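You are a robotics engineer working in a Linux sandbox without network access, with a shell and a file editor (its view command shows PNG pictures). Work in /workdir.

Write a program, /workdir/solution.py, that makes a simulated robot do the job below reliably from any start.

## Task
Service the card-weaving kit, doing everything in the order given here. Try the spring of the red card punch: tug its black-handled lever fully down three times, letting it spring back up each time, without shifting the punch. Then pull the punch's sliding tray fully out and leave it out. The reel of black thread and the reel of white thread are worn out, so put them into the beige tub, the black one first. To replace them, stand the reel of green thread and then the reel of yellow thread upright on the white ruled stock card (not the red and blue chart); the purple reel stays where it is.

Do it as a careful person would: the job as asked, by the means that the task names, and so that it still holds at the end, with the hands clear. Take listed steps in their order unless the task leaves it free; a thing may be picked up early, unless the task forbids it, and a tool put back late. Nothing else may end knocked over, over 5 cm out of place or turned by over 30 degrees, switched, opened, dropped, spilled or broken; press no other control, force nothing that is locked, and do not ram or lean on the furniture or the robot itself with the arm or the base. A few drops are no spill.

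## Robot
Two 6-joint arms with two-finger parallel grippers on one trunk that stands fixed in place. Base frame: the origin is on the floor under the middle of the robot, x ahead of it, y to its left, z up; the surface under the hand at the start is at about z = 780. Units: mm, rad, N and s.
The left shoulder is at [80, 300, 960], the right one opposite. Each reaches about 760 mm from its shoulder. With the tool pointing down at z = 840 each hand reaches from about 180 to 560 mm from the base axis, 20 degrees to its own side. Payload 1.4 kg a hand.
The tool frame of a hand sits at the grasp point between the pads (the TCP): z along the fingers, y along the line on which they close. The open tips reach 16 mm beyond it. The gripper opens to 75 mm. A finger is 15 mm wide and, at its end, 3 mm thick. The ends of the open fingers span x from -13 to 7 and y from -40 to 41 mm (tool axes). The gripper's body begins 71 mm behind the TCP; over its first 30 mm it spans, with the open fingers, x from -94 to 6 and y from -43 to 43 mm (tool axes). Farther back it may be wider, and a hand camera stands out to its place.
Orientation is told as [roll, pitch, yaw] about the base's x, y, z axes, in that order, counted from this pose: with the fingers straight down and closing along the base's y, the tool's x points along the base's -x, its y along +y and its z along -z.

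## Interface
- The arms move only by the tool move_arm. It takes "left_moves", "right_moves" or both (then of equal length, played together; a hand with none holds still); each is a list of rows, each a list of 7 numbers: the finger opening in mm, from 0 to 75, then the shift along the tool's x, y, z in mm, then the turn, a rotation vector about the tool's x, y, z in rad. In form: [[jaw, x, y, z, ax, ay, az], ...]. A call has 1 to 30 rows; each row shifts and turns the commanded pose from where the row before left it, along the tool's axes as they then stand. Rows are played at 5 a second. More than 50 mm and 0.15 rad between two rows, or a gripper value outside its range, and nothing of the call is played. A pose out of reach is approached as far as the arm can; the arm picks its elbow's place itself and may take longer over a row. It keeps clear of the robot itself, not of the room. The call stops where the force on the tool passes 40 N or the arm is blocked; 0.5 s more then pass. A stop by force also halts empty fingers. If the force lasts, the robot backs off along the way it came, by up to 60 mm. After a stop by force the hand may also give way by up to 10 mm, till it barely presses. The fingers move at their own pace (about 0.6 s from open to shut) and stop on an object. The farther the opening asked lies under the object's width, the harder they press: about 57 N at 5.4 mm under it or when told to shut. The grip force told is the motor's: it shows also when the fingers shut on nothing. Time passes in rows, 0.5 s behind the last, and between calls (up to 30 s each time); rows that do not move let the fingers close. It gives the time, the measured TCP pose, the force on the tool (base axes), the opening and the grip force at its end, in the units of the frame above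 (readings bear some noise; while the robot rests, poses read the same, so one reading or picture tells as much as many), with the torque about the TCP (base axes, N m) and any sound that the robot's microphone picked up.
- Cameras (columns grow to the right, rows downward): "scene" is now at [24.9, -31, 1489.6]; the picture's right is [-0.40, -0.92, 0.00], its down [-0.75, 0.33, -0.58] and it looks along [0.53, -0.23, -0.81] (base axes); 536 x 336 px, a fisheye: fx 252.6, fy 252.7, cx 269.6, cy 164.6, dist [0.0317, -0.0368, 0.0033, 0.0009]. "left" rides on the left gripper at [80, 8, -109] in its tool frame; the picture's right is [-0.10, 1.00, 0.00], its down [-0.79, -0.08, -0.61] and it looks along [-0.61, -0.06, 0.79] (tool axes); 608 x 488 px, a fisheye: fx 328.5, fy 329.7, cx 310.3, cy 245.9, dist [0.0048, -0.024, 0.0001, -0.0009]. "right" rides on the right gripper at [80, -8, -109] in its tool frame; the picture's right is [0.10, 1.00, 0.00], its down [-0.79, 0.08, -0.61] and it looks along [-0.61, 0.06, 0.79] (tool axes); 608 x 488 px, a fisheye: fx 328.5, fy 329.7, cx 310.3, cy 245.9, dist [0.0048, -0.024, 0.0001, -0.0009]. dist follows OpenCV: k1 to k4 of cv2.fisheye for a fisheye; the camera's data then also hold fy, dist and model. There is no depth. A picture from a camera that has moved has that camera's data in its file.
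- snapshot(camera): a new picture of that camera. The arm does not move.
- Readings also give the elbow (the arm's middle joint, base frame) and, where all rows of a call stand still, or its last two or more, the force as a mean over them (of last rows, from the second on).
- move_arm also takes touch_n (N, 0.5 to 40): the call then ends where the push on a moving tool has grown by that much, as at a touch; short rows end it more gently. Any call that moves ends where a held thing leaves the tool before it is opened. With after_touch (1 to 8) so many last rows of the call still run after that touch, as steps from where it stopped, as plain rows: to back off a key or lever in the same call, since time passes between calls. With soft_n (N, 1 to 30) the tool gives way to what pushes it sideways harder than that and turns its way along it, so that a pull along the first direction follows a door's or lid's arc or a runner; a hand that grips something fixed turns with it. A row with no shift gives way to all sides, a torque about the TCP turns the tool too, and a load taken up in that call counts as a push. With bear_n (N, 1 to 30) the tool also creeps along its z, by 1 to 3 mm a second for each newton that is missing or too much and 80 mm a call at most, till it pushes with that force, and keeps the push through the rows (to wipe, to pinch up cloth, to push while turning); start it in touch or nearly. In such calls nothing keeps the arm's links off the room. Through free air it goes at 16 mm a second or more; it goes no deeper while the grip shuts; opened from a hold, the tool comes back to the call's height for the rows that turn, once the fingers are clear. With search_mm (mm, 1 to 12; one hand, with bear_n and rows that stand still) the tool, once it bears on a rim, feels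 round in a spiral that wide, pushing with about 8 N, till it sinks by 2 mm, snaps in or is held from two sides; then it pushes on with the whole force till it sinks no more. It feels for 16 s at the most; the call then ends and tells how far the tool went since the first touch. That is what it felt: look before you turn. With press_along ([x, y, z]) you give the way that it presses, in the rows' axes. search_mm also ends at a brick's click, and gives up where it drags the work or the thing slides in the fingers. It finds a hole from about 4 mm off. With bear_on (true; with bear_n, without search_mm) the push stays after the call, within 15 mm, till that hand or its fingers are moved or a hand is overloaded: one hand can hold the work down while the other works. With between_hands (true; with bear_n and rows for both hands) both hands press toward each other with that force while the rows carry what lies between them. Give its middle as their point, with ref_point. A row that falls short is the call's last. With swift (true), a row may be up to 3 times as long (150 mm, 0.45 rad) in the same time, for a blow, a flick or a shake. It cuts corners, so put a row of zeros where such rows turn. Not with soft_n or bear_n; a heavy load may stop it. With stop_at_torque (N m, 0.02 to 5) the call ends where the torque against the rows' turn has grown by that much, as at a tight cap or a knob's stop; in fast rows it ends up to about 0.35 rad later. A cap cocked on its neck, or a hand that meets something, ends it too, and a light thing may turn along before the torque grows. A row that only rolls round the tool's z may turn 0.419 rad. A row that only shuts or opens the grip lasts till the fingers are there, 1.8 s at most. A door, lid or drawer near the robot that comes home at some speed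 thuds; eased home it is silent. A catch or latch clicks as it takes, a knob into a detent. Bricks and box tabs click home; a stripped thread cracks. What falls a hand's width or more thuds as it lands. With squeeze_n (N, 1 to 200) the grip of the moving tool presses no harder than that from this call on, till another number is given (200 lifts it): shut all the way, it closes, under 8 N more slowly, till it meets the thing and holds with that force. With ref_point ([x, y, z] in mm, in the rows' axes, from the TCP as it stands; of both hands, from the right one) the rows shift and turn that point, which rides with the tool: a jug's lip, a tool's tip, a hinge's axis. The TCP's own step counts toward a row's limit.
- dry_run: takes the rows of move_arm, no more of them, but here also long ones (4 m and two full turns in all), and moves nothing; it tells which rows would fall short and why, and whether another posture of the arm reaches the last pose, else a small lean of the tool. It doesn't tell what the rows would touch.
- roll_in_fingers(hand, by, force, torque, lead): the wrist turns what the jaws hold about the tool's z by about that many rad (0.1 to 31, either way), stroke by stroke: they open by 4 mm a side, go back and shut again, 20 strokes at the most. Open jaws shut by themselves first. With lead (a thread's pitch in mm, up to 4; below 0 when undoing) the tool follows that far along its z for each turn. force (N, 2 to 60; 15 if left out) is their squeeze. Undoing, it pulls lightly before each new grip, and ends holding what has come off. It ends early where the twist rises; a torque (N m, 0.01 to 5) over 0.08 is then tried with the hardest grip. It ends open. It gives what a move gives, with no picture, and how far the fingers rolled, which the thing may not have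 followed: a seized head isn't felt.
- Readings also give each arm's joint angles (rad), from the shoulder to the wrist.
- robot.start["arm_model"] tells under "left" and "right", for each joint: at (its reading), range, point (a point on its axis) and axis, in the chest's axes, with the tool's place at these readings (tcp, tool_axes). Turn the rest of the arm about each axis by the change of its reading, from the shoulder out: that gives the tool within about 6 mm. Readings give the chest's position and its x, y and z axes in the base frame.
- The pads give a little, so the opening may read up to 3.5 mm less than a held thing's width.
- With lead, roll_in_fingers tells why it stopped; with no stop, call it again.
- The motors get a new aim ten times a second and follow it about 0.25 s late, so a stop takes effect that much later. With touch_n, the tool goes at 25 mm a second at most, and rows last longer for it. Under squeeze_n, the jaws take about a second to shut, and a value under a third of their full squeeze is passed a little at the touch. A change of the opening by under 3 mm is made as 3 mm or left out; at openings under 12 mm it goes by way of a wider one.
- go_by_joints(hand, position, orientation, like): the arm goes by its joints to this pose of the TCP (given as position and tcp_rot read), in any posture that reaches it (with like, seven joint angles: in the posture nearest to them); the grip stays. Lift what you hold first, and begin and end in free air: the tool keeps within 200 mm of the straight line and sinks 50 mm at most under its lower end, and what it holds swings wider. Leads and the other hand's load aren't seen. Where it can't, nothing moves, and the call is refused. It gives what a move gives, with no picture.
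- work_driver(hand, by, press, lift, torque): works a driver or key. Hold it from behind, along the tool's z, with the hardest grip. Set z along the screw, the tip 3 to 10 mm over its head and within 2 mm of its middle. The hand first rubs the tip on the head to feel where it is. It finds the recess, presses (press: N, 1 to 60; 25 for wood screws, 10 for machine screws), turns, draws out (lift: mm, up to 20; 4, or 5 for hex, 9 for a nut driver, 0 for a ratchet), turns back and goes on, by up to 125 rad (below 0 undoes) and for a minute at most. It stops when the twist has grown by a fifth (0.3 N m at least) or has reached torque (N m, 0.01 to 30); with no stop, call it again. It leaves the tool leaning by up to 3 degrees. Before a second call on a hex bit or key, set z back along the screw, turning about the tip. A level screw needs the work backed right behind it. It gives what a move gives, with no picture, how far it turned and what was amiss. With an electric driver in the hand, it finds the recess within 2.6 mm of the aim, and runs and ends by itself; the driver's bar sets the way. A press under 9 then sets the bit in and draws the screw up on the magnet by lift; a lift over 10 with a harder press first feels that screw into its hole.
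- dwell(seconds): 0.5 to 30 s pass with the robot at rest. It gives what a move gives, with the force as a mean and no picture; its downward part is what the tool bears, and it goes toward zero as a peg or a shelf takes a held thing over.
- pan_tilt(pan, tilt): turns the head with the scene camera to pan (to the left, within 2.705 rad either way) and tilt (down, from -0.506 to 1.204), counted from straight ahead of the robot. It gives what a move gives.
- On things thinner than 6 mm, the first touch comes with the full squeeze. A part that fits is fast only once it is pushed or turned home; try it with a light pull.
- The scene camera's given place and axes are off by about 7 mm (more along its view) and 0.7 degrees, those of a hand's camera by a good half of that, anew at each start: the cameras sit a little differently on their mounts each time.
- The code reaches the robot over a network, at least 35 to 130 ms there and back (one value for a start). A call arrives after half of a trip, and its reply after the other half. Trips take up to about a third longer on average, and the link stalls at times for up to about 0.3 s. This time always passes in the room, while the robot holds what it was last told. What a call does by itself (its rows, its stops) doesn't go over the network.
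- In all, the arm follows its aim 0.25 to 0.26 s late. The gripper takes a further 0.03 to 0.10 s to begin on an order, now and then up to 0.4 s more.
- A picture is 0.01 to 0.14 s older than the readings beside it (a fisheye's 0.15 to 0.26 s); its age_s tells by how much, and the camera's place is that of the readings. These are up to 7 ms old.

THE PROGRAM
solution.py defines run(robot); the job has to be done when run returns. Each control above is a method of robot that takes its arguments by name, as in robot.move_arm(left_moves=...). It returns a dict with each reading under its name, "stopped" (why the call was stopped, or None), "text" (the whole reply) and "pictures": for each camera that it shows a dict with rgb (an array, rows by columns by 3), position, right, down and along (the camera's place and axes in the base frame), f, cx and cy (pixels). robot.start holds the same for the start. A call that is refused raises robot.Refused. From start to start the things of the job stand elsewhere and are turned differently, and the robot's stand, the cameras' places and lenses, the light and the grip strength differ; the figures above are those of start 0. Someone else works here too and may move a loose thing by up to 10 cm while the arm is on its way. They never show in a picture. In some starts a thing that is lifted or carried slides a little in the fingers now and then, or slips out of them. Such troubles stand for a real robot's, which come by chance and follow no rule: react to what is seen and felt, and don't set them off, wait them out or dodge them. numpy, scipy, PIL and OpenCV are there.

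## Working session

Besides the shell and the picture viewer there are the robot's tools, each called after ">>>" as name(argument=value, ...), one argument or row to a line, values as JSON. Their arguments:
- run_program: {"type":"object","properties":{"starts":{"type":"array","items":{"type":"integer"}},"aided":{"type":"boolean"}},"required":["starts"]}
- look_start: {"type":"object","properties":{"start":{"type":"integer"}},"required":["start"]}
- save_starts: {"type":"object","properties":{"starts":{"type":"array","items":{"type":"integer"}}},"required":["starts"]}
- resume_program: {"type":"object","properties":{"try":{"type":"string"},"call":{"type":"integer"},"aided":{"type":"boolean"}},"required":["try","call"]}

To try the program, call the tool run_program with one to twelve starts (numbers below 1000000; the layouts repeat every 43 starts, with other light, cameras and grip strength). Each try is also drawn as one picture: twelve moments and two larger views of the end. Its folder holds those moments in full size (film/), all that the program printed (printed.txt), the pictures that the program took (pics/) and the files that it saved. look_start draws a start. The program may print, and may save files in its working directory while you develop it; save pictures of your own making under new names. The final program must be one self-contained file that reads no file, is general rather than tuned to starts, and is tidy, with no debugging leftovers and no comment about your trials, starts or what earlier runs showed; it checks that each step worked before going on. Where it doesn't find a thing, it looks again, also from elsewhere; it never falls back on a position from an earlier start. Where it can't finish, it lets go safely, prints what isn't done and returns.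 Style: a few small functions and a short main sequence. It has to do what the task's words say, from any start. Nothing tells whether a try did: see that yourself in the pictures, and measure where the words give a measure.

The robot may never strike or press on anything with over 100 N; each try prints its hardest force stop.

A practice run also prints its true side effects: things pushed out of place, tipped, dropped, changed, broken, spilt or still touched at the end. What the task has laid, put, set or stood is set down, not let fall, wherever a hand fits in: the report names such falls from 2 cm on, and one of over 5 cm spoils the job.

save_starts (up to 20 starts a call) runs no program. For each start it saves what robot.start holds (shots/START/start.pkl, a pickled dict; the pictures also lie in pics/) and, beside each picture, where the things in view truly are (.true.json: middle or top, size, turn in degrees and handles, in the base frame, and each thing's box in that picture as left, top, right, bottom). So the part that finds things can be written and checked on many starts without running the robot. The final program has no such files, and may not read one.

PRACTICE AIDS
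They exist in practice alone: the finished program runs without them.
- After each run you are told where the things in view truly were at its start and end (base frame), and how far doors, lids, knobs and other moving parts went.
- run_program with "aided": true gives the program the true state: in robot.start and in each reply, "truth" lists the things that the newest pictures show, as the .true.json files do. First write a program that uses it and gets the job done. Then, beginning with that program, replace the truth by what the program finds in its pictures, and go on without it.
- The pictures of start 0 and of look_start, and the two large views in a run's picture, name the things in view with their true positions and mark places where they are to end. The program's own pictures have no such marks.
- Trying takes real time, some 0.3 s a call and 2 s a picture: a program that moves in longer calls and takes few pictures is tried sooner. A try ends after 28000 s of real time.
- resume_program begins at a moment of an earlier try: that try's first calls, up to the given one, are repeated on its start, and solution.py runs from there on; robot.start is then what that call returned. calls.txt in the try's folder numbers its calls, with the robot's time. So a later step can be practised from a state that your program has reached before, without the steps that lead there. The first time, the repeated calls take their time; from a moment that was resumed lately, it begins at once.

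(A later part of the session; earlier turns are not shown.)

View /workdir/tmp/a.png

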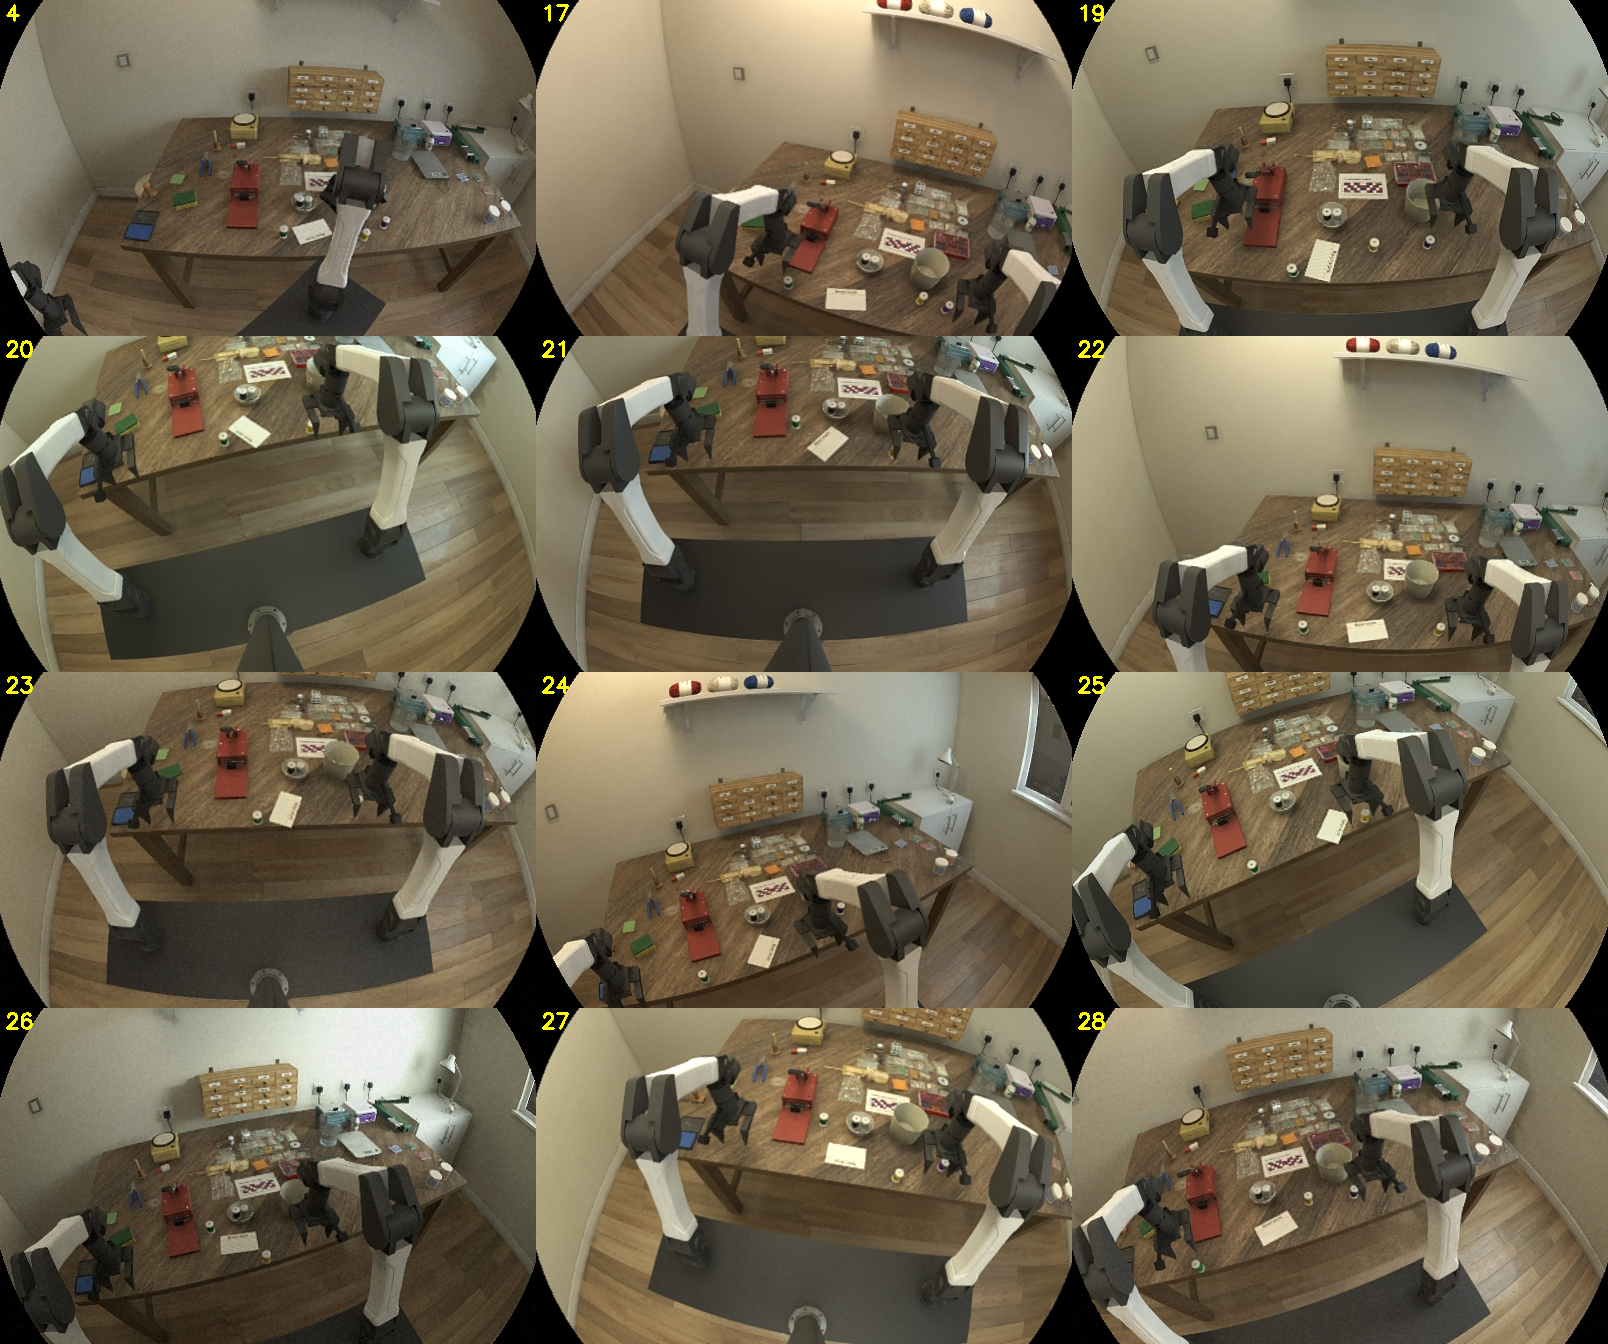

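```bash
mkdir -p /workdir/dev; cd /workdir/dev; cat > kin.py <<'EOF'
import numpy as np, cv2
from scipy.spatial.transform import Rotation as Rot
DOWN = np.diag([-1.0, 1.0, -1.0])
def rv(v): return cv2.Rodrigues(np.asarray(v, float))[0]
def logr(R): return Rot.from_matrix(R).as_rotvec()
def rpy2R(rpy): return Rot.from_euler('xyz', rpy).as_matrix() @ DOWN
def R2rpy(R): return Rot.from_matrix(R @ DOWN).as_euler('xyz')
J = [0,1,3,4,5,6]
class Arm:
    def __init__(s, start, side):
        m = start['arm_model'][side]; s.side = side
        c = np.array(start['chest position']); A = np.array(start['chest axes']).T
        s.at = np.array(m['at'])[J]; s.rng = np.array(m['range'])[J]
        s.pt = np.array(m['point'])[J] @ A.T + c
        s.ax = np.array(m['axis'])[J] @ A.T; s.ax /= np.linalg.norm(s.ax, axis=1)[:, None]
        s.tcp = A @ np.array(m['tcp']) + c
        s.R0 = Rot.from_matrix(A @ np.array(m['tool_axes']).T).as_matrix()
    def fk(s, q, full=False):
        R = np.eye(3); t = np.zeros(3); P = []; A = []
        for i in range(6):
            P.append(R @ s.pt[i] + t); A.append(R @ s.ax[i])
            Ri = rv(s.ax[i] * (q[i] - s.at[i]))
            t = t + R @ (s.pt[i] - Ri @ s.pt[i]); R = R @ Ri
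        if full: return R @ s.tcp + t, R @ s.R0, np.array(P), np.array(A)
        return R @ s.tcp + t, R @ s.R0
    def ik(s, p, R, q0=None, n=60):
        q = s.at.copy() if q0 is None else np.array(q0, float)
        for _ in range(n):
            p1, R1, P, A = s.fk(q, True)
            e = np.r_[p - p1, 200 * logr(R @ R1.T)]
            if np.linalg.norm(e) < 0.05: break
            Jm = np.vstack([np.cross(A, p1 - P).T, 200 * A.T])
            dq = np.linalg.solve(Jm.T @ Jm + 25 * np.eye(6), Jm.T @ e)
            dq *= min(1, 0.4 / np.abs(dq).max())
            q = np.clip(q + dq, s.rng[:, 0], s.rng[:, 1])
        return q, np.linalg.norm(e)
def tilted(yaw, tilt, roll=0.0):
    return rv([0,0,yaw]) @ rv([0,-tilt,0]) @ DOWN @ rv([0,0,roll])
EOF
python3 -c "
from kin import *
import pickle
np.set_printoptions(precision=3,suppress=True,linewidth=150)
d=pickle.load(open('../shots/0/start.pkl','rb'))
a=Arm(d,'right')
print(a.fk(np.array(d['right_joint angles'])[J]), rpy2R(d['right_tcp_rot']))
for r in [450,500,530,560,590,620,650,680]:
  for z in [815,850,900,970]:
    for t in range(0,91,3):
        q,e=a.ik(np.array([60+r,-300,z]),tilted(0,np.radians(t)))
        if e<0.5 and q[2]<2.85: print(r,z,t,q); break
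d4=pickle.load(open('../shots/4/start.pkl','rb'))
print(d4['text']);print(d4['arm_model']['right'])
"
```

```text
(array([ 393.804, -300.116,  884.751]), array([[-1.   , -0.008, -0.014],
       [-0.008,  1.   , -0.005],
       [ 0.014, -0.005, -1.   ]])) [[-1.    -0.009 -0.016]
 [-0.009  1.    -0.005]
 [ 0.016 -0.005 -1.   ]]
450 815 0 [0.    1.023 0.956 1.162 1.571 0.   ]
450 850 0 [0.    1.    0.861 1.281 1.571 0.   ]
450 900 0 [0.    1.024 0.616 1.502 1.571 0.   ]
450 970 9 [0.    0.835 0.666 1.484 1.571 0.   ]
500 815 6 [ 0.     1.204  0.591  1.241  1.571 -0.   ]
500 850 6 [ 0.     1.293  0.274  1.47   1.571 -0.   ]
500 900 12 [ 0.     1.021  0.605  1.306  1.571 -0.   ]
500 970 18 [ 0.     0.961  0.439  1.428  1.571 -0.   ]
530 815 12 [ 0.     1.263  0.472  1.197  1.571 -0.   ]
530 850 15 [ 0.     1.132  0.594  1.153  1.571 -0.   ]
530 900 18 [ 0.     1.069  0.522  1.236  1.571 -0.   ]
530 970 24 [ 0.     1.023  0.338  1.362  1.571 -0.   ]
560 815 18 [ 0.     1.382  0.24   1.204  1.571 -0.   ]
560 850 21 [ 0.     1.185  0.504  1.086  1.571 -0.   ]
560 900 24 [ 0.     1.128  0.426  1.169  1.571 -0.   ]
560 970 33 [ 0.     0.875  0.67   1.02   1.571 -0.   ]
590 815 27 [ 0.     1.22   0.598  0.853  1.571 -0.   ]
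590 850 27 [ 0.     1.268  0.363  1.04   1.571 -0.   ]
590 900 30 [ 0.     1.236  0.24   1.141  1.571 -0.   ]
590 970 39 [ 0.     0.911  0.649  0.901  1.571 -0.   ]
620 815 33 [ 0.     1.293  0.486  0.787  1.571 -0.   ]
620 850 36 [ 0.     1.162  0.629  0.723  1.571 -0.   ]
620 900 39 [ 0.     1.077  0.618  0.766  1.571 -0.   ]
620 970 45 [ 0.     0.958  0.616  0.782  1.571 -0.   ]
650 815 42 [ 0.     1.25   0.642  0.517  1.571 -0.   ]
650 850 42 [ 0.     1.244  0.515  0.65   1.571 -0.   ]
650 900 45 [ 0.     1.152  0.525  0.679  1.571 -0.   ]
650 970 51 [ 0.     1.024  0.555  0.673  1.571 -0.   ]
680 815 48 [ 0.     1.37   0.458  0.476  1.571 -0.   ]
680 850 51 [ 0.     1.233  0.627  0.392  1.571 -0.   ]
680 900 51 [ 0.     1.326  0.24   0.685  1.571 -0.   ]
680 970 57 [ 0.     1.129  0.421  0.596  1.571 -0.   ]
clock: 0.0
left_position: [397.7, 299.7, 885.2]
left_tcp_rot: [0.007, -0.006, -0.009]
left_wrist_force: [-0.2, -0.5, -0.4]
left_torque: [0.01, 0.04, 0.01]
left_gripper_width: 75.0
left_grip_force: 0.0
left_joint angles: [0.005, 0.464, 0.0, 1.628, 1.044, 1.578, -0.003]
left_elbow: [198.0, 299.0, 1196.0]
right_position: [188.0, -626.6, 881.8]
right_tcp_rot: [-0.002, 0.01, -0.003]
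right_wrist_force: [0.4, -0.6, 0.8]
right_torque: [-0.01, -0.04, 0.0]
right_gripper_width: 75.0
right_grip_force: 0.1
right_joint angles: [-1.082, 0.431, 0.0, 1.696, 1.018, 1.581, -1.079]
right_elbow: [120.8, -414.8, 1200.1]
chest position: [0.0, -0.1, 960.0]
chest axes: [[1.0, 0.0, 0.0], [0.0, 1.0, 0.0], [0.0, 0.0, 1.0]]
head pan, tilt: [-0.789, 0.688]
{'at': [-1.08228, 0.4304, 0.0, 1.69576, 1.01805, 1.58057, -1.07861], 'range': [[-2.58309, 3.01942], [-1.53589, 2.05949], [0.0, 0.0], [0.03491, 3.05433], [-1.53589, 1.53589], [0.03491, 3.10669], [-2.05949, 2.05949]], 'point': [[60.0, -300.0, -40.9], [69.4, -317.6, 0.0], [69.4, -317.6, 0.0], [121.1, -414.9, 239.9], [233.6, -626.7, 161.7], [252.1, -661.4, 87.6], [233.2, -626.6, 52.4]], 'axis': [[0.0, 0.0, 1.0], [0.8831, 0.4693, 0.0], [0.0, 0.0, 0.0], [0.8831, 0.4693, 0.0], [0.8831, 0.4693, 0.0], [-0.4693, 0.8831, 0.0027], [-0.01, -0.0022, -0.9999]], 'slides': [False, False, False, False, False, False, False], 'tcp': [187.9, -626.7, -78.1], 'tool_axes': [[-0.9999, 0.0037, 0.01], [0.0037, 1.0, -0.0023], [-0.01, -0.0022, -0.9999]]}
```

```bash
cd /workdir/dev; cat > probe_lib.py <<'EOF'
import pickle, time
np.set_printoptions(precision=3,suppress=True,linewidth=150)
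LOG=[]
class Hand:
    def __init__(s, robot, side):
        s.r=robot; s.side=side; s.last=robot.start
        s.p=np.array(robot.start[side+'_position']); s.R=rpy2R(robot.start[side+'_tcp_rot']); s.jaw=75.
    def meas(s):
        return np.array(s.last[s.side+'_position']), rpy2R(s.last[s.side+'_tcp_rot'])
    def go(s,p,R,jaw=None,step=35,n=None,**kw):
        p=np.array(p,float)
        if jaw is not None: s.jaw=jaw
        w=logr(s.R.T@R)
        n=n or max(1,int(np.ceil(max(np.linalg.norm(p-s.p)/step,np.linalg.norm(w)/0.13))))
        rows=[];Rc=s.R
        for i in range(n):
            rows.append([s.jaw]+list(Rc.T@(p-s.p)/n)+list(w/n)); Rc=Rc@rv(w/n)
        t=time.time()
        for i in range(0,n,30):
            s.last=s.r.move_arm(**{s.side+'_moves':[[float(x) for x in r] for r in rows[i:i+30]]},**kw)
        s.p,s.R=p,R
        pm,Rm=s.meas()
        print(s.side,'cmd',p,'err',pm-p,np.degrees(logr(Rm@R.T)),'F',s.last[s.side+'_wrist_force'],'w',s.last[s.side+'_gripper_width'],s.last['stopped'],list(s.last.get('pictures',{})),'t',s.last['clock'])
        return s.last
def snap(robot,cam,tag=''):
    r=robot.snapshot(camera=cam); LOG.append((tag,cam,r)); return r
def save(): pickle.dump(LOG,open('log.pkl','wb'))
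EOF
cat > p1.py <<'EOF'
def run(robot):
    L=Hand(robot,'left');R=Hand(robot,'right')
    r=robot.pan_tilt(pan=0,tilt=0.9); print(r['text'], r.keys())
    r=snap(robot,'scene'); print(r['text'], r.keys())
    d=np.radians
    r=R.go([400,-300,1000],tilted(0,0)); print(r['text'])
    R.go([400,-300,1000],tilted(0,0),n=2)
    snap(robot,'right')
    R.go([500,-200,950],tilted(0,0))
    snap(robot,'right')
    R.go([560,-170,890],tilted(0,d(22)))
    snap(robot,'right');snap(robot,'scene')
    L.go([400,300,1020],tilted(0,0))
    L.go([500,100,1020],tilted(d(-20),d(15)))
    snap(robot,'left')
    L.go([540,60,900],tilted(0,d(25)))
    snap(robot,'left');snap(robot,'scene')
    L.go([500,60,1020],tilted(0,d(25)))
    L.go([500,250,1000],tilted(d(-40),d(10)))
    snap(robot,'left')
    R.go([400,-200,1000],tilted(0,0))
    R.go([400,-100,1000],tilted(0,0))
    L.go([400,130,1050],tilted(d(-80),d(30)))
    snap(robot,'left');snap(robot,'scene')
    R.go([400,-100,1000],tilted(0,0),jaw=28,n=3)
    snap(robot,'left');snap(robot,'right')
    R.go([400,-100,1000],tilted(0,0),jaw=0,n=3)
    snap(robot,'left');snap(robot,'right')
    print(robot.dry_run(right_moves=[[0,-300,0,100,0,0,0]])['text'])
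    save()
EOF
cat kin.py probe_lib.py p1.py > ../solution.py
```

```text
(no output)
```

>>> run_program(
  starts=[0],
  aided=true,
)

```text
start 0: the program ran to its end; ended at 23 s after 31 calls; force stops 0; side effects: none; picture: runs/004_start0/film.png
truly, at the start (base frame, mm): card punch lever middle [667.0, 60.0, 932.0], turned to -0.0 degrees (shut 0.0, open 36.0); card punch tray middle [659.0, 60.0, 801.0], slid to 0.0 (shut 0.0, open 120.0); thread spool middle [590.0, -154.0, 805.0], turned -90.0 degrees; waste tub middle [609.0, -359.0, 828.0], turned -3.0 degrees; thread spool middle [590.0, -186.0, 805.0], turned -90.0 degrees; thread spool middle [414.0, -112.0, 801.0], turned -168.0 degrees; pasteboard stock card middle [479.0, -236.0, 780.0], turned -92.0 degrees; thread spool middle [387.0, -155.0, 801.0], turned -90.0 degrees; ink pad middle [470.0, 450.0, 788.0], turned -90.0 degrees; thread spool middle [480.0, -470.0, 801.0], turned -90.0 degrees; sponge middle [600.0, 300.0, 796.0]; bead dish middle [590.0, -170.0, 796.0], turned -90.0 degrees; rubber stamp middle [630.0, 470.0, 819.0], turned -90.0 degrees; threading chart middle [733.0, -280.0, 780.0], its own corners [[677.0, -190.0, 780.0], [671.0, -365.0, 780.0], [789.0, -370.0, 780.0], [795.0, -194.0, 780.0]], 100% lying open; green card blank middle [740.0, 375.0, 780.0], turned -95.0 degrees; card punch middle [630.0, 60.0, 827.0], turned -90.0 degrees
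truly, at the end (base frame, mm): card punch lever middle [667.0, 60.0, 932.0], turned to -0.0 degrees (shut 0.0, open 36.0); card punch tray middle [659.0, 60.0, 801.0], slid to 0.0 (shut 0.0, open 120.0); thread spool middle [590.0, -154.0, 805.0], turned -90.0 degrees; waste tub middle [609.0, -359.0, 828.0], turned -3.0 degrees; thread spool middle [590.0, -186.0, 805.0], turned -90.0 degrees; thread spool middle [414.0, -112.0, 801.0], turned -168.0 degrees; pasteboard stock card middle [479.0, -236.0, 780.0], turned -92.0 degrees; thread spool middle [387.0, -155.0, 801.0], turned -90.0 degrees; bead dish middle [590.0, -170.0, 796.0], turned -90.0 degrees; sponge middle [600.0, 300.0, 796.0]; ink pad middle [470.0, 450.0, 788.0], turned -90.0 degrees; card punch middle [630.0, 60.0, 827.0], turned -90.0 degrees; thread spool middle [480.0, -470.0, 801.0], turned -90.0 degrees; card punch ram middle [729.0, 60.0, 839.0], slid to -0.0 (shut 0.0, open 10.0)
truly, parts that move: card punch lever turns from 0 (shut) to 36 (open) degrees: -0 at the start, -0 to -0 on the way, -0 at the end; card punch tray slides from 0 (shut) to 120 (open) mm: 0 at the start, 0 to 0 on the way, 0 at the end; card punch ram slides from 0 (shut) to 10 (open) mm: -0 at the start, -0 to -0 on the way, -0 at the end
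, -3.8] w 74.9 None [] t 2.8
clock: 2.8
left_position: [396.8, 303.3, 885.0]
left_tcp_rot: [0.007, -0.002, 0.0]
left_wrist_force: [-0.3, 0.4, -0.1]
left_torque: [-0.01, 0.01, 0.02]
left_gripper_width: 74.9
left_grip_force: 0.0
left_joint angles: [-0.005, 0.464, 0.0, 1.63, 1.045, 1.578, -0.005]
left_elbow: [198.1, 300.9, 1196.0]
right_position: [400.8, -299.1, 1000.0]
right_tcp_rot: [-0.001, 0.002, 0.003]
right_wrist_force: [-7.4, 0.1, -3.8]
right_torque: [-0.01, -0.07, -0.01]
right_gripper_width: 74.9
right_grip_force: 0.0
right_joint angles: [0.003, 0.457, 0.0, 1.182, 1.504, 1.573, 0.0]
right_elbow: [197.1, -300.0, 1197.0]
right joints allow a turn about the tool's z of: [2.094, -2.094]
chest position: [-0.1, 0.0, 960.1]
chest axes: [[1.0, 0.0, 0.0], [0.0, 1.0, 0.0], [0.0, 0.0, 1.0]]
head pan, tilt: [-0.002, 0.901]
right cmd [ 400. -300. 1000.] err [1.  0.8 0.1] [-0.057 -0.     0.172] F [-3.3, 0.7, -1.2] w 74.9 None [] t 3.8
right cmd [ 500. -200.  950.] err [-49.2 -48.8  25.5] [ 0.001 -0.401  0.229] F [-10.2, -1.4, -3.7] w 74.9 None [] t 5.0
right cmd [ 560. -170.  890.] err [-47.  -48.3  18.9] [0.106 0.17  0.043] F [8.6, 0.8, 0.6] w 74.9 None [] t 6.3
left cmd [ 400.  300. 1020.] err [ -2.3   1.4 -11. ] [ 0.114 -0.458 -0.114] F [-3.2, 0.9, -2.0] w 74.9 None [] t 7.8
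left cmd [ 500.  100. 1020.] err [-22.9  40.5 -12.3] [0.215 2.269 3.661] F [-6.1, 2.8, -3.1] w 74.9 None [] t 9.6
left cmd [540.  60. 900.] err [-23.5  40.9  -6. ] [-0.512  1.264  3.569] F [3.8, -0.6, 1.9] w 74.9 None [] t 11.0
left cmd [ 500.   60. 1020.] err [-19.7  38.7 -19.9] [0.387 3.011 3.471] F [-1.0, 2.0, -3.2] w 74.9 None [] t 12.6
left cmd [ 500.  250. 1000.] err [-32.8  39.7  -6.4] [0.641 1.647 3.879] F [1.4, -0.8, 1.2] w 74.9 None [] t 14.3
right cmd [ 400. -200. 1000.] err [-46.9 -45.1  18.5] [-0.229  0.23  -0.229] F [5.4, 2.0, 0.8] w 74.9 None [] t 16.2
right cmd [ 400. -100. 1000.] err [-48.2 -69.5  20.3] [ 0.115 -0.687  0.115] F [2.0, 2.0, 0.8] w 74.9 None [] t 17.3
left cmd [ 400.  130. 1050.] err [-20.   33.3 -10.7] [0.738 2.578 4.481] F [7.6, 0.2, 3.5] w 74.9 None [] t 19.1
right cmd [ 400. -100. 1000.] err [-48.5 -68.9  20.4] [ 0.116 -0.687  0.23 ] F [-2.2, -1.2, -2.4] w 28.4 None [] t 20.9
right cmd [ 400. -100. 1000.] err [-48.5 -68.9  20.4] [ 0.116 -0.687  0.23 ] F [-3.6, -1.5, -2.3] w 0.0 None [] t 22.4
right hand would fall short: row 1 (row 1: joint 4 at its end (1 is at the shoulder); short by 282.0 mm and 0.0 rad; no clear posture reaches the last pose from here)
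```

```bash
cd /workdir/runs/004_start0; ls . pics film; cat calls.txt | cut -c1-300; head -70 printed.txt
```

```text
.:
calls.txt
film
film.png
log.pkl
pics
printed.txt
solution.py

film:
00_0s.png
01_1s.png
02_1s.png
03_6s.png
04_6s.png
05_11s.png
06_11s.png
07_17s.png
08_17s.png
09_19s.png
10_19s.png
11_23s.png

pics:
000_left.json
000_left.png
000_right.json
000_right.png
000_scene.json
000_scene.png
002_scene.json
002_scene.png
005_right.json
005_right.png
007_right.json
007_right.png
009_right.json
009_right.png
010_scene.json
010_scene.png
013_left.json
013_left.png
015_left.json
015_left.png
016_scene.json
016_scene.png
019_left.json
019_left.png
024_left.json
024_left.png
025_scene.json
025_scene.png
027_left.json
027_left.png
028_right.json
028_right.png
030_left.json
030_left.png
031_right.json
031_right.png
1 1.4 s pan_tilt
2 1.4 s snapshot
3 2.8 s move_arm
4 3.8 s move_arm
5 3.8 s snapshot
6 5.0 s move_arm
7 5.1 s snapshot
8 6.3 s move_arm
9 6.3 s snapshot
10 6.4 s snapshot
11 7.8 s move_arm
12 9.6 s move_arm
13 9.6 s snapshot
14 11.0 s move_arm
15 11.1 s snapshot
16 11.2 s snapshot
17 12.6 s move_arm
18 14.3 s move_arm
19 14.4 s snapshot
20 16.2 s move_arm
21 17.3 s move_arm
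22 19.1 s move_arm
23 19.2 s snapshot
24 19.3 s snapshot
25 20.9 s move_arm
26 20.9 s snapshot
27 21.0 s snapshot
28 22.4 s move_arm
29 22.4 s snapshot
30 22.5 s snapshot
31 22.6 s dry_run
clock: 1.4
left_position: [396.8, 303.3, 885.0]
left_tcp_rot: [0.007, -0.002, 0.0]
left_wrist_force: [-1.1, -0.1, -1.0]
left_torque: [-0.01, 0.0, 0.0]
left_gripper_width: 74.9
left_grip_force: 0.0
left_joint angles: [-0.005, 0.464, 0.0, 1.63, 1.045, 1.578, -0.005]
left_elbow: [198.1, 300.9, 1196.0]
right_position: [393.5, -299.6, 884.5]
right_tcp_rot: [-0.005, 0.016, 0.009]
right_wrist_force: [-1.1, -0.6, 0.0]
right_torque: [0.02, -0.01, 0.03]
right_gripper_width: 74.9
right_grip_force: 0.0
right_joint angles: [0.005, 0.469, 0.0, 1.628, 1.059, 1.576, -0.005]
right_elbow: [199.0, -299.0, 1195.1]
chest position: [-0.1, 0.0, 960.1]
chest axes: [[1.0, 0.0, 0.0], [0.0, 1.0, 0.0], [0.0, 0.0, 1.0]]
head pan, tilt: [-0.002, 0.901] dict_keys(['stopped', 'text', 'clock', 'left_position', 'left_tcp_rot', 'left_wrist_force', 'left_torque', 'left_gripper_width', 'left_grip_force', 'left_joint angles', 'left_elbow', 'right_position', 'right_tcp_rot', 'right_wrist_force', 'right_torque', 'right_gripper_width', 'right_grip_force', 'right_joint angles', 'right_elbow', 'chest position', 'chest axes', 'head pan, tilt', 'truth', 'pictures'])
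taken dict_keys(['stopped', 'text', 'taken', 'truth', 'pictures'])
right cmd [ 400. -300. 1000.] err [0.8 0.9 0. ] [-0.057  0.115  0.172] F [-7.4, 0.1, -3.8] w 74.9 None [] t 2.8
clock: 2.8
left_position: [396.8, 303.3, 885.0]
left_tcp_rot: [0.007, -0.002, 0.0]
left_wrist_force: [-0.3, 0.4, -0.1]
left_torque: [-0.01, 0.01, 0.02]
left_gripper_width: 74.9
left_grip_force: 0.0
left_joint angles: [-0.005, 0.464, 0.0, 1.63, 1.045, 1.578, -0.005]
left_elbow: [198.1, 300.9, 1196.0]
right_position: [400.8, -299.1, 1000.0]
right_tcp_rot: [-0.001, 0.002, 0.003]
right_wrist_force: [-7.4, 0.1, -3.8]
right_torque: [-0.01, -0.07, -0.01]
right_gripper_width: 74.9
right_grip_force: 0.0
right_joint angles: [0.003, 0.457, 0.0, 1.182, 1.504, 1.573, 0.0]
right_elbow: [197.1, -300.0, 1197.0]
right joints allow a turn about the tool's z of: [2.094, -2.094]
chest position: [-0.1, 0.0, 960.1]
chest axes: [[1.0, 0.0, 0.0], [0.0, 1.0, 0.0], [0.0, 0.0, 1.0]]
head pan, tilt: [-0.002, 0.901]
right cmd [ 400. -300. 1000.] err [1.  0.8 0.1] [-0.057 -0.     0.172] F [-3.3, 0.7, -1.2] w 74.9 None [] t 3.8
right cmd [ 500. -200.  950.] err [-49.2 -48.8  25.5] [ 0.001 -0.401  0.229] F [-10.2, -1.4, -3.7] w 74.9 None [] t 5.0
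right cmd [ 560. -170.  890.] err [-47.  -48.3  18.9] [0.106 0.17  0.043] F [8.6, 0.8, 0.6] w 74.9 None [] t 6.3
left cmd [ 400.  300. 1020.] err [ -2.3   1.4 -11. ] [ 0.114 -0.458 -0.114] F [-3.2, 0.9, -2.0] w 74.9 None [] t 7.8
left cmd [ 500.  100. 1020.] err [-22.9  40.5 -12.3] [0.215 2.269 3.661] F [-6.1, 2.8, -3.1] w 74.9 None [] t 9.6
left cmd [540.  60. 900.] err [-23.5  40.9  -6. ] [-0.512  1.264  3.569] F [3.8, -0.6, 1.9] w 74.9 None [] t 11.0
left cmd [ 500.   60. 1020.] err [-19.7  38.7 -19.9] [0.387 3.011 3.471] F [-1.0, 2.0, -3.2] w 74.9 None [] t 12.6
left cmd [ 500.  250. 1000.] err [-32.8  39.7  -6.4] [0.641 1.647 3.879] F [1.4, -0.8, 1.2] w 74.9 None [] t 14.3
right cmd [ 400. -200. 1000.] err [-46.9 -45.1  18.5] [-0.229  0.23  -0.229] F [5.4, 2.0, 0.8] w 74.9 None [] t 16.2
right cmd [ 400. -100. 1000.] err [-48.2 -69.5  20.3] [ 0.115 -0.687  0.115] F [2.0, 2.0, 0.8] w 74.9 None [] t 17.3
left cmd [ 400.  130. 1050.] err [-20.   33.3 -10.7] [0.738 2.578 4.481] F [7.6, 0.2, 3.5] w 74.9 None [] t 19.1
right cmd [ 400. -100. 1000.] err [-48.5 -68.9  20.4] [ 0.116 -0.687  0.23 ] F [-2.2, -1.2, -2.4] w 28.4 None [] t 20.9
right cmd [ 400. -100. 1000.] err [-48.5 -68.9  20.4] [ 0.116 -0.687  0.23 ] F [-3.6, -1.5, -2.3] w 0.0 None [] t 22.4
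right hand would fall short: row 1 (row 1: joint 4 at its end (1 is at the shoulder); short by 282.0 mm and 0.0 rad; no clear posture reaches the last pose from here)
```

View /workdir/runs/004_start0/film.png

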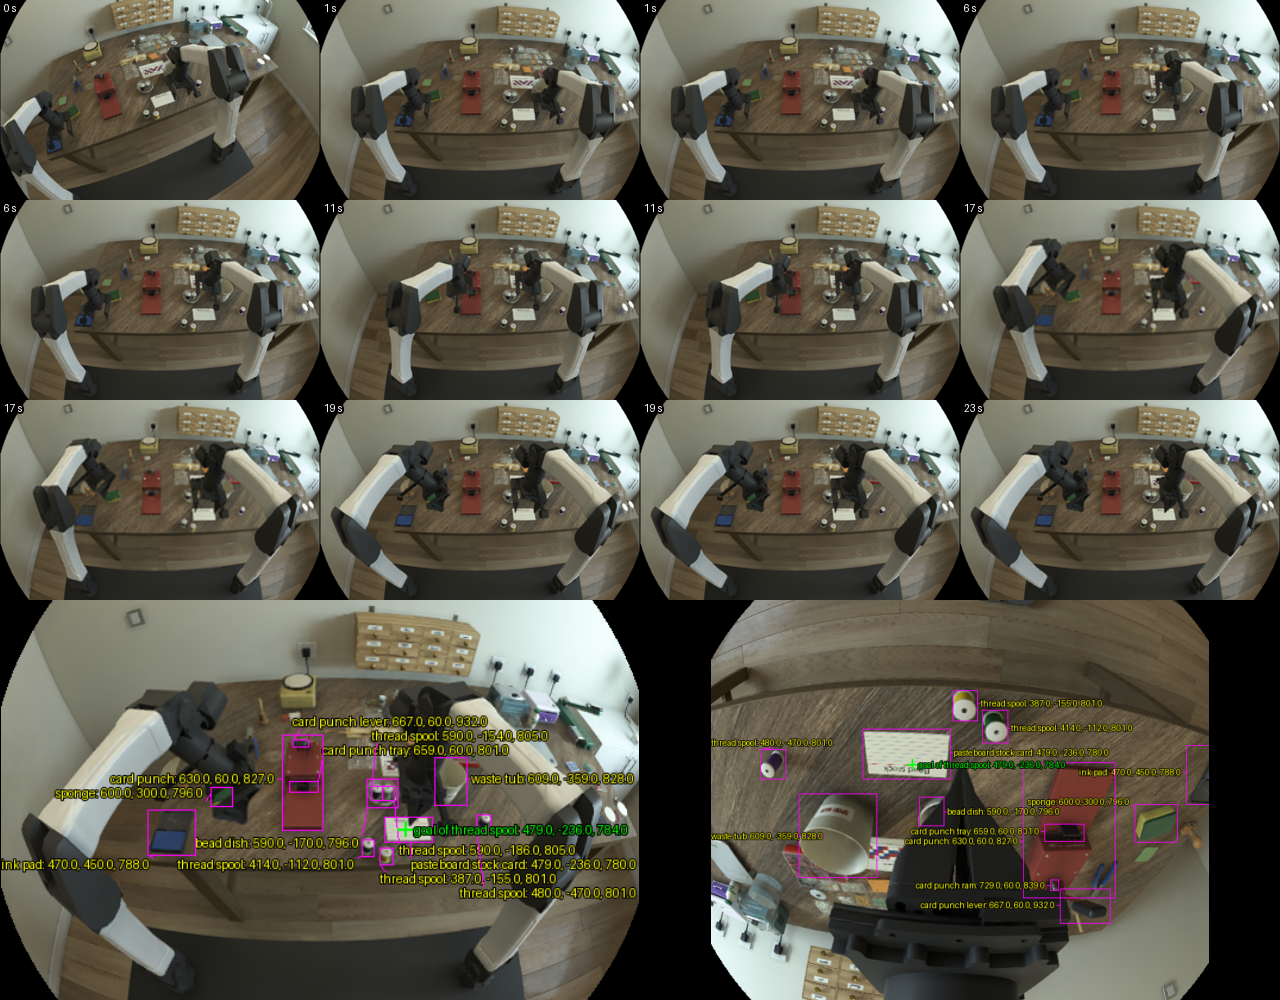

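```bash
cd /workdir; cat > dev/mont.py <<'EOF'
import sys,cv2,numpy as np,glob
def mont(files,out,cols=3,scale=1.0,gamma=1.0):
    ims=[]
    for f in files:
        im=cv2.imread(f) if isinstance(f,str) else f
        if gamma!=1: im=(255*(im/255.)**gamma).astype(np.uint8)
        im=cv2.resize(im,None,fx=scale,fy=scale,interpolation=cv2.INTER_CUBIC)
        if isinstance(f,str): cv2.putText(im,f.split('/')[-1][:-4],(5,18),0,0.55,(0,255,255),2)
        ims.append(im)
    H=max(i.shape[0] for i in ims);W=max(i.shape[1] for i in ims)
    rows=(len(ims)+cols-1)//cols
    o=np.zeros((rows*H,cols*W,3),np.uint8)
    for k,i in enumerate(ims): o[k//cols*H:k//cols*H+i.shape[0],k%cols*W:k%cols*W+i.shape[1]]=i
    cv2.imwrite(out,o)
if __name__=='__main__':
    mont(sys.argv[4:],'/workdir/tmp/a.png',int(sys.argv[1]),float(sys.argv[2]),float(sys.argv[3]))
EOF
cd runs/004_start0/pics; python3 /workdir/dev/mont.py 3 1 0.8 005_right.png 009_right.png 013_left.png 015_left.png 024_left.png 028_right.png
```

```text
(no output)
```

View /workdir/tmp/a.png

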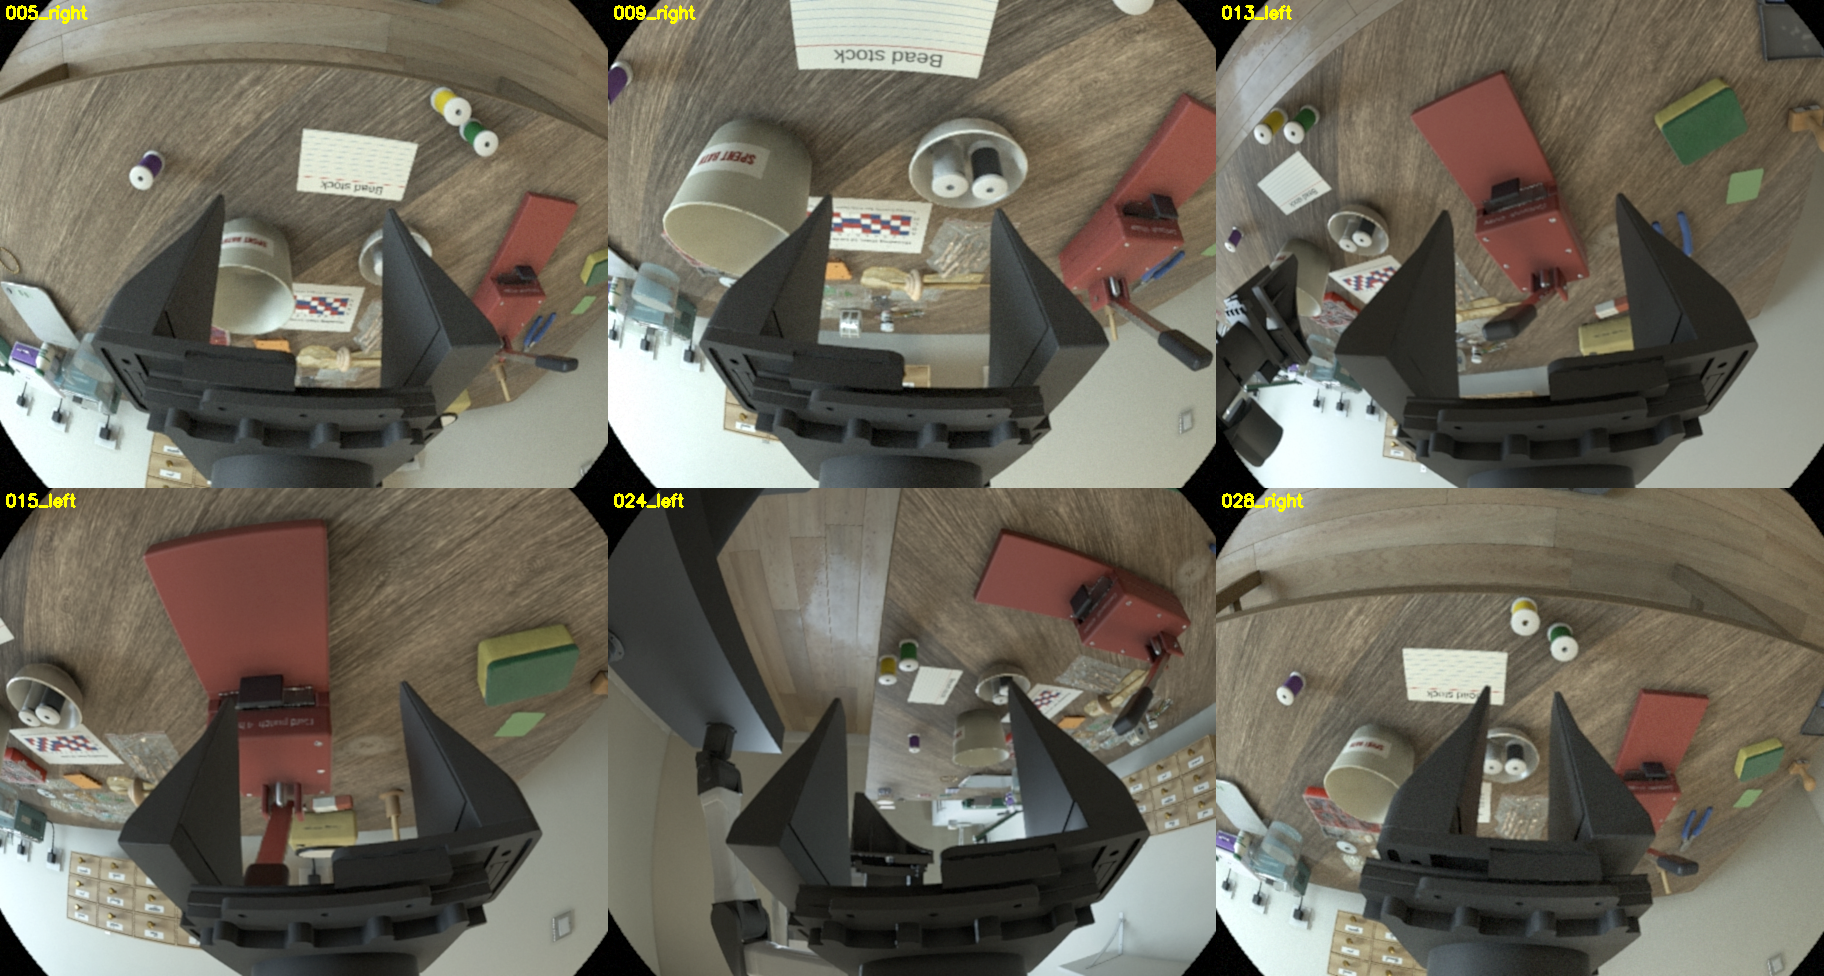

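```bash
cd /workdir/dev; cat > probe_lib.py <<'EOF'
import pickle, time
np.set_printoptions(precision=3,suppress=True,linewidth=150)
LOG=[]
STATE={}
d=np.radians
class Hand(Arm):
    def __init__(s, robot, side):
        Arm.__init__(s, robot.start, side)
        s.r=robot; STATE.setdefault('last',robot.start); s.jaw=75.
    def meas(s):
        l=STATE['last']
        return np.array(l[s.side+'_position']), rpy2R(l[s.side+'_tcp_rot'])
    def q(s): return np.array(STATE['last'][s.side+'_joint angles'])[J]
    def play(s,poses,**kw):
        p,R=s.meas(); rows=[]
        for p1,R1 in poses:
            rows.append([float(x) for x in [s.jaw]+list(R.T@(p1-p))+list(logr(R.T@R1))]); p,R=p1,R1
        for i in range(0,len(rows),30):
            l=STATE['last']=s.r.move_arm(**{s.side+'_moves':rows[i:i+30]},**kw)
        pm,Rm=s.meas()
        print(s.side,'cmd',p,'err',pm-p,np.degrees(logr(Rm@R.T)),'F',l[s.side+'_wrist_force'],'w',l[s.side+'_gripper_width'],l['stopped'],'t',l['clock'])
        return l
    def line(s,p,R,jaw=None,step=35,n=None,**kw):
        p=np.array(p,float); p0,R0=s.meas()
        if jaw is not None: s.jaw=jaw
        q,e=s.ik(p,R,s.q())
        if e>1: print('UNREACHABLE',p,e)
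        w=logr(R0.T@R)
        n=n or max(1,int(np.ceil(max(np.linalg.norm(p-p0)/step,np.linalg.norm(w)/0.13))))
        return s.play([(p0+(p-p0)*i/n,R0@rv(w*i/n)) for i in range(1,n+1)],**kw)
    def go(s,p,R,jaw=None,**kw):
        p=np.array(p,float)
        if jaw is not None: s.jaw=jaw
        q0=s.q(); q,e=s.ik(p,R,q0)
        if e>1: print('UNREACHABLE',p,e); return
        for n in range(1,80):
            P=[s.fk(q0+(q-q0)*i/n) for i in range(n+1)]
            if all(np.linalg.norm(a[0]-b[0])<42 and np.linalg.norm(logr(a[1].T@b[1]))<0.13 for a,b in zip(P,P[1:])): break
        return s.play(P[1:],**kw)
def snap(robot,cam,tag=''):
    r=robot.snapshot(camera=cam); LOG.append((tag,cam,r,{k:v for k,v in STATE['last'].items() if k not in('pictures',)})); return r
def save(): pickle.dump(LOG,open('log.pkl','wb'))
EOF
cat > p2.py <<'EOF'
def run(robot):
    L=Hand(robot,'left');R=Hand(robot,'right')
    robot.pan_tilt(pan=0,tilt=0.75)
    # gripper from the side, near the scene camera
    R.go([400,-300,980],tilted(0,d(10)))
    R.go([520,-50,1200],tilted(d(20),d(80),d(-90)),jaw=0); snap(robot,'scene','side')
    R.go([520,-50,1200],tilted(d(20),d(80),d(90)),jaw=0); snap(robot,'scene','side')
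    R.go([520,-50,1200],tilted(d(20),d(80),d(0)),jaw=40); snap(robot,'scene','side')
    R.go([450,-100,1000],tilted(d(0),d(10),0),jaw=0)
    L.go([400,300,980],tilted(0,d(10)))
    L.go([430,130,1000],tilted(d(-90),d(45))); snap(robot,'left','side')
    L.go([430,130,1060],tilted(d(-90),d(50)),jaw=75); snap(robot,'left','side')
    R.go([450,-100,1000],tilted(d(0),d(10),0),jaw=75);snap(robot,'left','side')
    R.go([420,-300,1000],tilted(d(0),d(10),0),jaw=75)
    # punch
    L.go([450,200,1020],tilted(d(-30),d(30))); snap(robot,'left','punch')
    L.go([600,200,950],tilted(d(-60),d(45))); snap(robot,'left','punch')
    L.go([600,150,900],tilted(d(-60),d(45))); snap(robot,'left','punch')
    L.go([590,130,860],tilted(d(-70),d(40))); snap(robot,'left','punch')
    L.go([520,130,900],tilted(d(-40),d(40))); snap(robot,'left','punch')
    L.go([520,60,900],tilted(d(0),d(45))); snap(robot,'left','punch')
    L.go([560,60,850],tilted(d(0),d(45))); snap(robot,'left','punch')
    L.go([520,60,980],tilted(d(0),d(60))); snap(robot,'left','punch')
    L.go([570,60,1000],tilted(d(0),d(60))); snap(robot,'left','punch')
    L.go([420,300,1000],tilted(d(0),d(10),0),jaw=75)
    R.go([500,-150,1020],tilted(d(40),d(40))); snap(robot,'right','punch')
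    R.go([610,-60,960],tilted(d(60),d(55))); snap(robot,'right','punch')
    R.go([570,-170,880],tilted(d(20),d(25))); snap(robot,'right','dish')
    R.go([609,-359,940],tilted(d(-5),d(28))); snap(robot,'right','tub')
    R.go([609,-359,900],tilted(d(-5),d(24))); snap(robot,'right','tub')
    R.go([400,-150,900],tilted(d(20),d(0))); snap(robot,'right','reel')
    R.go([387,-155,850],tilted(d(20),d(0))); snap(robot,'right','reel')
    save()
EOF
cat kin.py probe_lib.py p2.py > ../solution.py
```

```text
(no output)
```

>>> run_program(
  starts=[0],
  aided=true,
)

```text
start 0: the program ran to its end; ended at 47 s after 47 calls; force stops 0; side effects: reel yellow tipped; reel yellow on the floor; waste tub was pushed out of place; stock card was pushed out of place; waste tub is still touched; picture: runs/005_start0/film.png
truly, at the start (base frame, mm): card punch lever middle [667.0, 60.0, 932.0], turned to -0.0 degrees (shut 0.0, open 36.0); card punch tray middle [659.0, 60.0, 801.0], slid to 0.0 (shut 0.0, open 120.0); thread spool middle [590.0, -154.0, 805.0], turned -90.0 degrees; waste tub middle [609.0, -359.0, 828.0], turned -3.0 degrees; thread spool middle [590.0, -186.0, 805.0], turned -90.0 degrees; thread spool middle [414.0, -112.0, 801.0], turned -168.0 degrees; pasteboard stock card middle [479.0, -236.0, 780.0], turned -92.0 degrees; thread spool middle [387.0, -155.0, 801.0], turned -90.0 degrees; ink pad middle [470.0, 450.0, 788.0], turned -90.0 degrees; thread spool middle [480.0, -470.0, 801.0], turned -90.0 degrees; sponge middle [600.0, 300.0, 796.0]; bead dish middle [590.0, -170.0, 796.0], turned -90.0 degrees; rubber stamp middle [630.0, 470.0, 819.0], turned -90.0 degrees; threading chart middle [733.0, -280.0, 780.0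], its own corners [[677.0, -190.0, 780.0], [671.0, -365.0, 780.0], [789.0, -370.0, 780.0], [795.0, -194.0, 780.0]], 100% lying open; green card blank middle [740.0, 375.0, 780.0], turned -95.0 degrees; card punch middle [630.0, 60.0, 827.0], turned -90.0 degrees
truly, at the end (base frame, mm): card punch lever middle [667.0, 60.0, 932.0], turned to -0.0 degrees (shut 0.0, open 36.0); card punch tray middle [659.0, 60.0, 801.0], slid to 0.0 (shut 0.0, open 120.0); thread spool middle [590.0, -154.0, 805.0], turned -90.0 degrees; waste tub middle [438.0, -210.0, 828.0], turned 11.0 degrees; thread spool middle [590.0, -186.0, 805.0], turned -90.0 degrees; thread spool middle [398.0, -78.0, 801.0], turned 169.0 degrees; pasteboard stock card middle [364.0, -160.0, 780.0], turned -133.0 degrees; bead dish middle [590.0, -170.0, 796.0], turned -90.0 degrees; ink pad middle [470.0, 450.0, 788.0], turned -90.0 degrees; sponge middle [600.0, 300.0, 796.0]; rubber stamp middle [630.0, 470.0, 819.0], turned -90.0 degrees; thread spool middle [480.0, -470.0, 801.0], turned -90.0 degrees; card punch middle [630.0, 60.0, 827.0], turned -90.0 degrees; threading chart middle [733.0, -280.0, 780.0], its own corners [[677.0, -190.0, 780.0], [671.0, -365.0, 780.0], [789.0, -370.0, 780.0], [795.0, -194.0, 780.0]], 100% lying open; green card blank middle [740.0, 375.0, 780.0], turned -95.0 degrees; lace bobbin bag middle [779.0, -133.0, 789.0], turned -90.0 degrees
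truly, parts that move: card punch lever turns from 0 (shut) to 36 (open) degrees: -0 at the start, -0 to -0 on the way, -0 at the end; card punch tray slides from 0 (shut) to 120 (open) mm: 0 at the start, 0 to 0 on the way, 0 at the end; card punch ram slides from 0 (shut) to 10 (open) mm: -0 at the start, -0 to -0 on the way, -0 at the end; bead box lid turns from 0 (shut) to 170 (open) degrees: -0 at the start, -0 to -0 on the way, -0 at the end
, 0.6, -3.8] w 74.9 None t 11.8
left cmd [ 430.     130.    1000.001] err [-2.8    2.7    6.499] [ 0.307 -0.935  0.631] F [-6.3, 0.1, -3.4] w 74.9 None t 15.0
left cmd [ 430.  130. 1060.] err [ 0.2 -1.8  1.1] [ 0.091 -0.517 -0.257] F [-6.3, -1.0, -2.8] w 74.9 None t 16.1
UNREACHABLE [ 450. -100. 1000.] 12.940701867639767
right cmd [ 419.997 -300.002  999.998] err [-0.997  0.702  3.102] [-0.282 -0.083 -0.222] F [-4.5, 0.2, -2.8] w 74.9 None t 19.0
left cmd [ 450.  200. 1020.] err [ 3.4 -2.  -6. ] [-0.633  1.197 -0.446] F [4.3, 1.1, 2.2] w 74.9 None t 21.6
left cmd [599.991 200.    949.996] err [-3.391  1.4    9.304] [ 0.303 -0.711  0.38 ] F [1.2, 0.1, 1.9] w 74.9 None t 23.3
left cmd [599.998 150.    899.999] err [ 3.102 -0.6    5.301] [-0.638 -0.686 -0.505] F [4.7, 0.0, 1.8] w 74.9 None t 24.4
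left cmd [589.959 130.001 859.994] err [ 0.241  1.599 -3.094] [-0.098  0.296  0.641] F [-5.6, 0.9, 0.6] w 74.9 None t 25.5
left cmd [519.999 130.    899.999] err [ -1.599  -2.3   -10.699] [ 0.331  1.08  -0.586] F [7.8, -1.3, 0.7] w 74.9 None t 27.2
left cmd [519.999  60.001 899.999] err [-2.599  2.999  5.301] [-0.081 -0.206 -0.081] F [-5.0, 4.5, 0.1] w 74.9 None t 29.0
left cmd [560.  60. 850.] err [ 0.9 -1.5  5.2] [ 0.084 -0.607  0.712] F [-8.5, 4.9, 0.0] w 74.9 None t 30.1
left cmd [519.999  60.001 979.998] err [ 5.001 -1.301 -7.998] [-0.115  0.757 -0.312] F [5.6, -3.6, 0.6] w 74.9 None t 31.5
left cmd [ 570.   60. 1000.] err [-4.3 -0.4  7.9] [-0.386 -1.023  0.333] F [-8.4, 4.8, -2.0] w 74.9 None t 32.6
left cmd [ 420.  300. 1000.] err [ 5.6  0.9 -6.1] [ 0.567  1.29  -0.021] F [4.6, -0.8, 0.3] w 74.9 None t 34.9
right cmd [ 499.99  -150.003 1019.991] err [ 0.61  -0.297 -6.791] [ 0.382  0.993 -0.383] F [6.2, 0.9, 2.1] w 74.9 None t 36.8
right cmd [610. -60. 960.] err [-7.  -3.1  5.5] [-0.36   0.056 -0.37 ] F [-10.4, -2.9, -1.5] w 74.9 None t 38.3
right cmd [ 569.999 -170.     880.   ] err [9.201 7.1   4.3  ] [ 0.698 -1.553  1.478] F [-12.3, -2.5, -1.7] w 74.9 None t 40.6
right cmd [ 608.978 -358.998  939.99 ] err [0.122 0.698 1.41 ] [-0.082  0.223  0.019] F [6.5, -0.3, 1.4] w 74.9 None t 42.3
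right cmd [ 608.998 -359.     899.999] err [-3.498 -0.8    0.001] [ 0.02   0.222 -0.5  ] F [3.2, -0.1, 1.5] w 74.9 None t 43.1
right cmd [ 399.999 -150.     900.   ] err [ 5.301 -2.7   -9.7  ] [-0.039  0.108  0.225] F [10.0, 3.3, 0.3] w 74.9 None t 45.4
right cmd [ 386.972 -155.01   849.97 ] err [-2.572 -0.99   0.43 ] [-0.236  0.648 -0.004] F [6.3, 2.7, 0.0] w 74.9 None t 46.4
```

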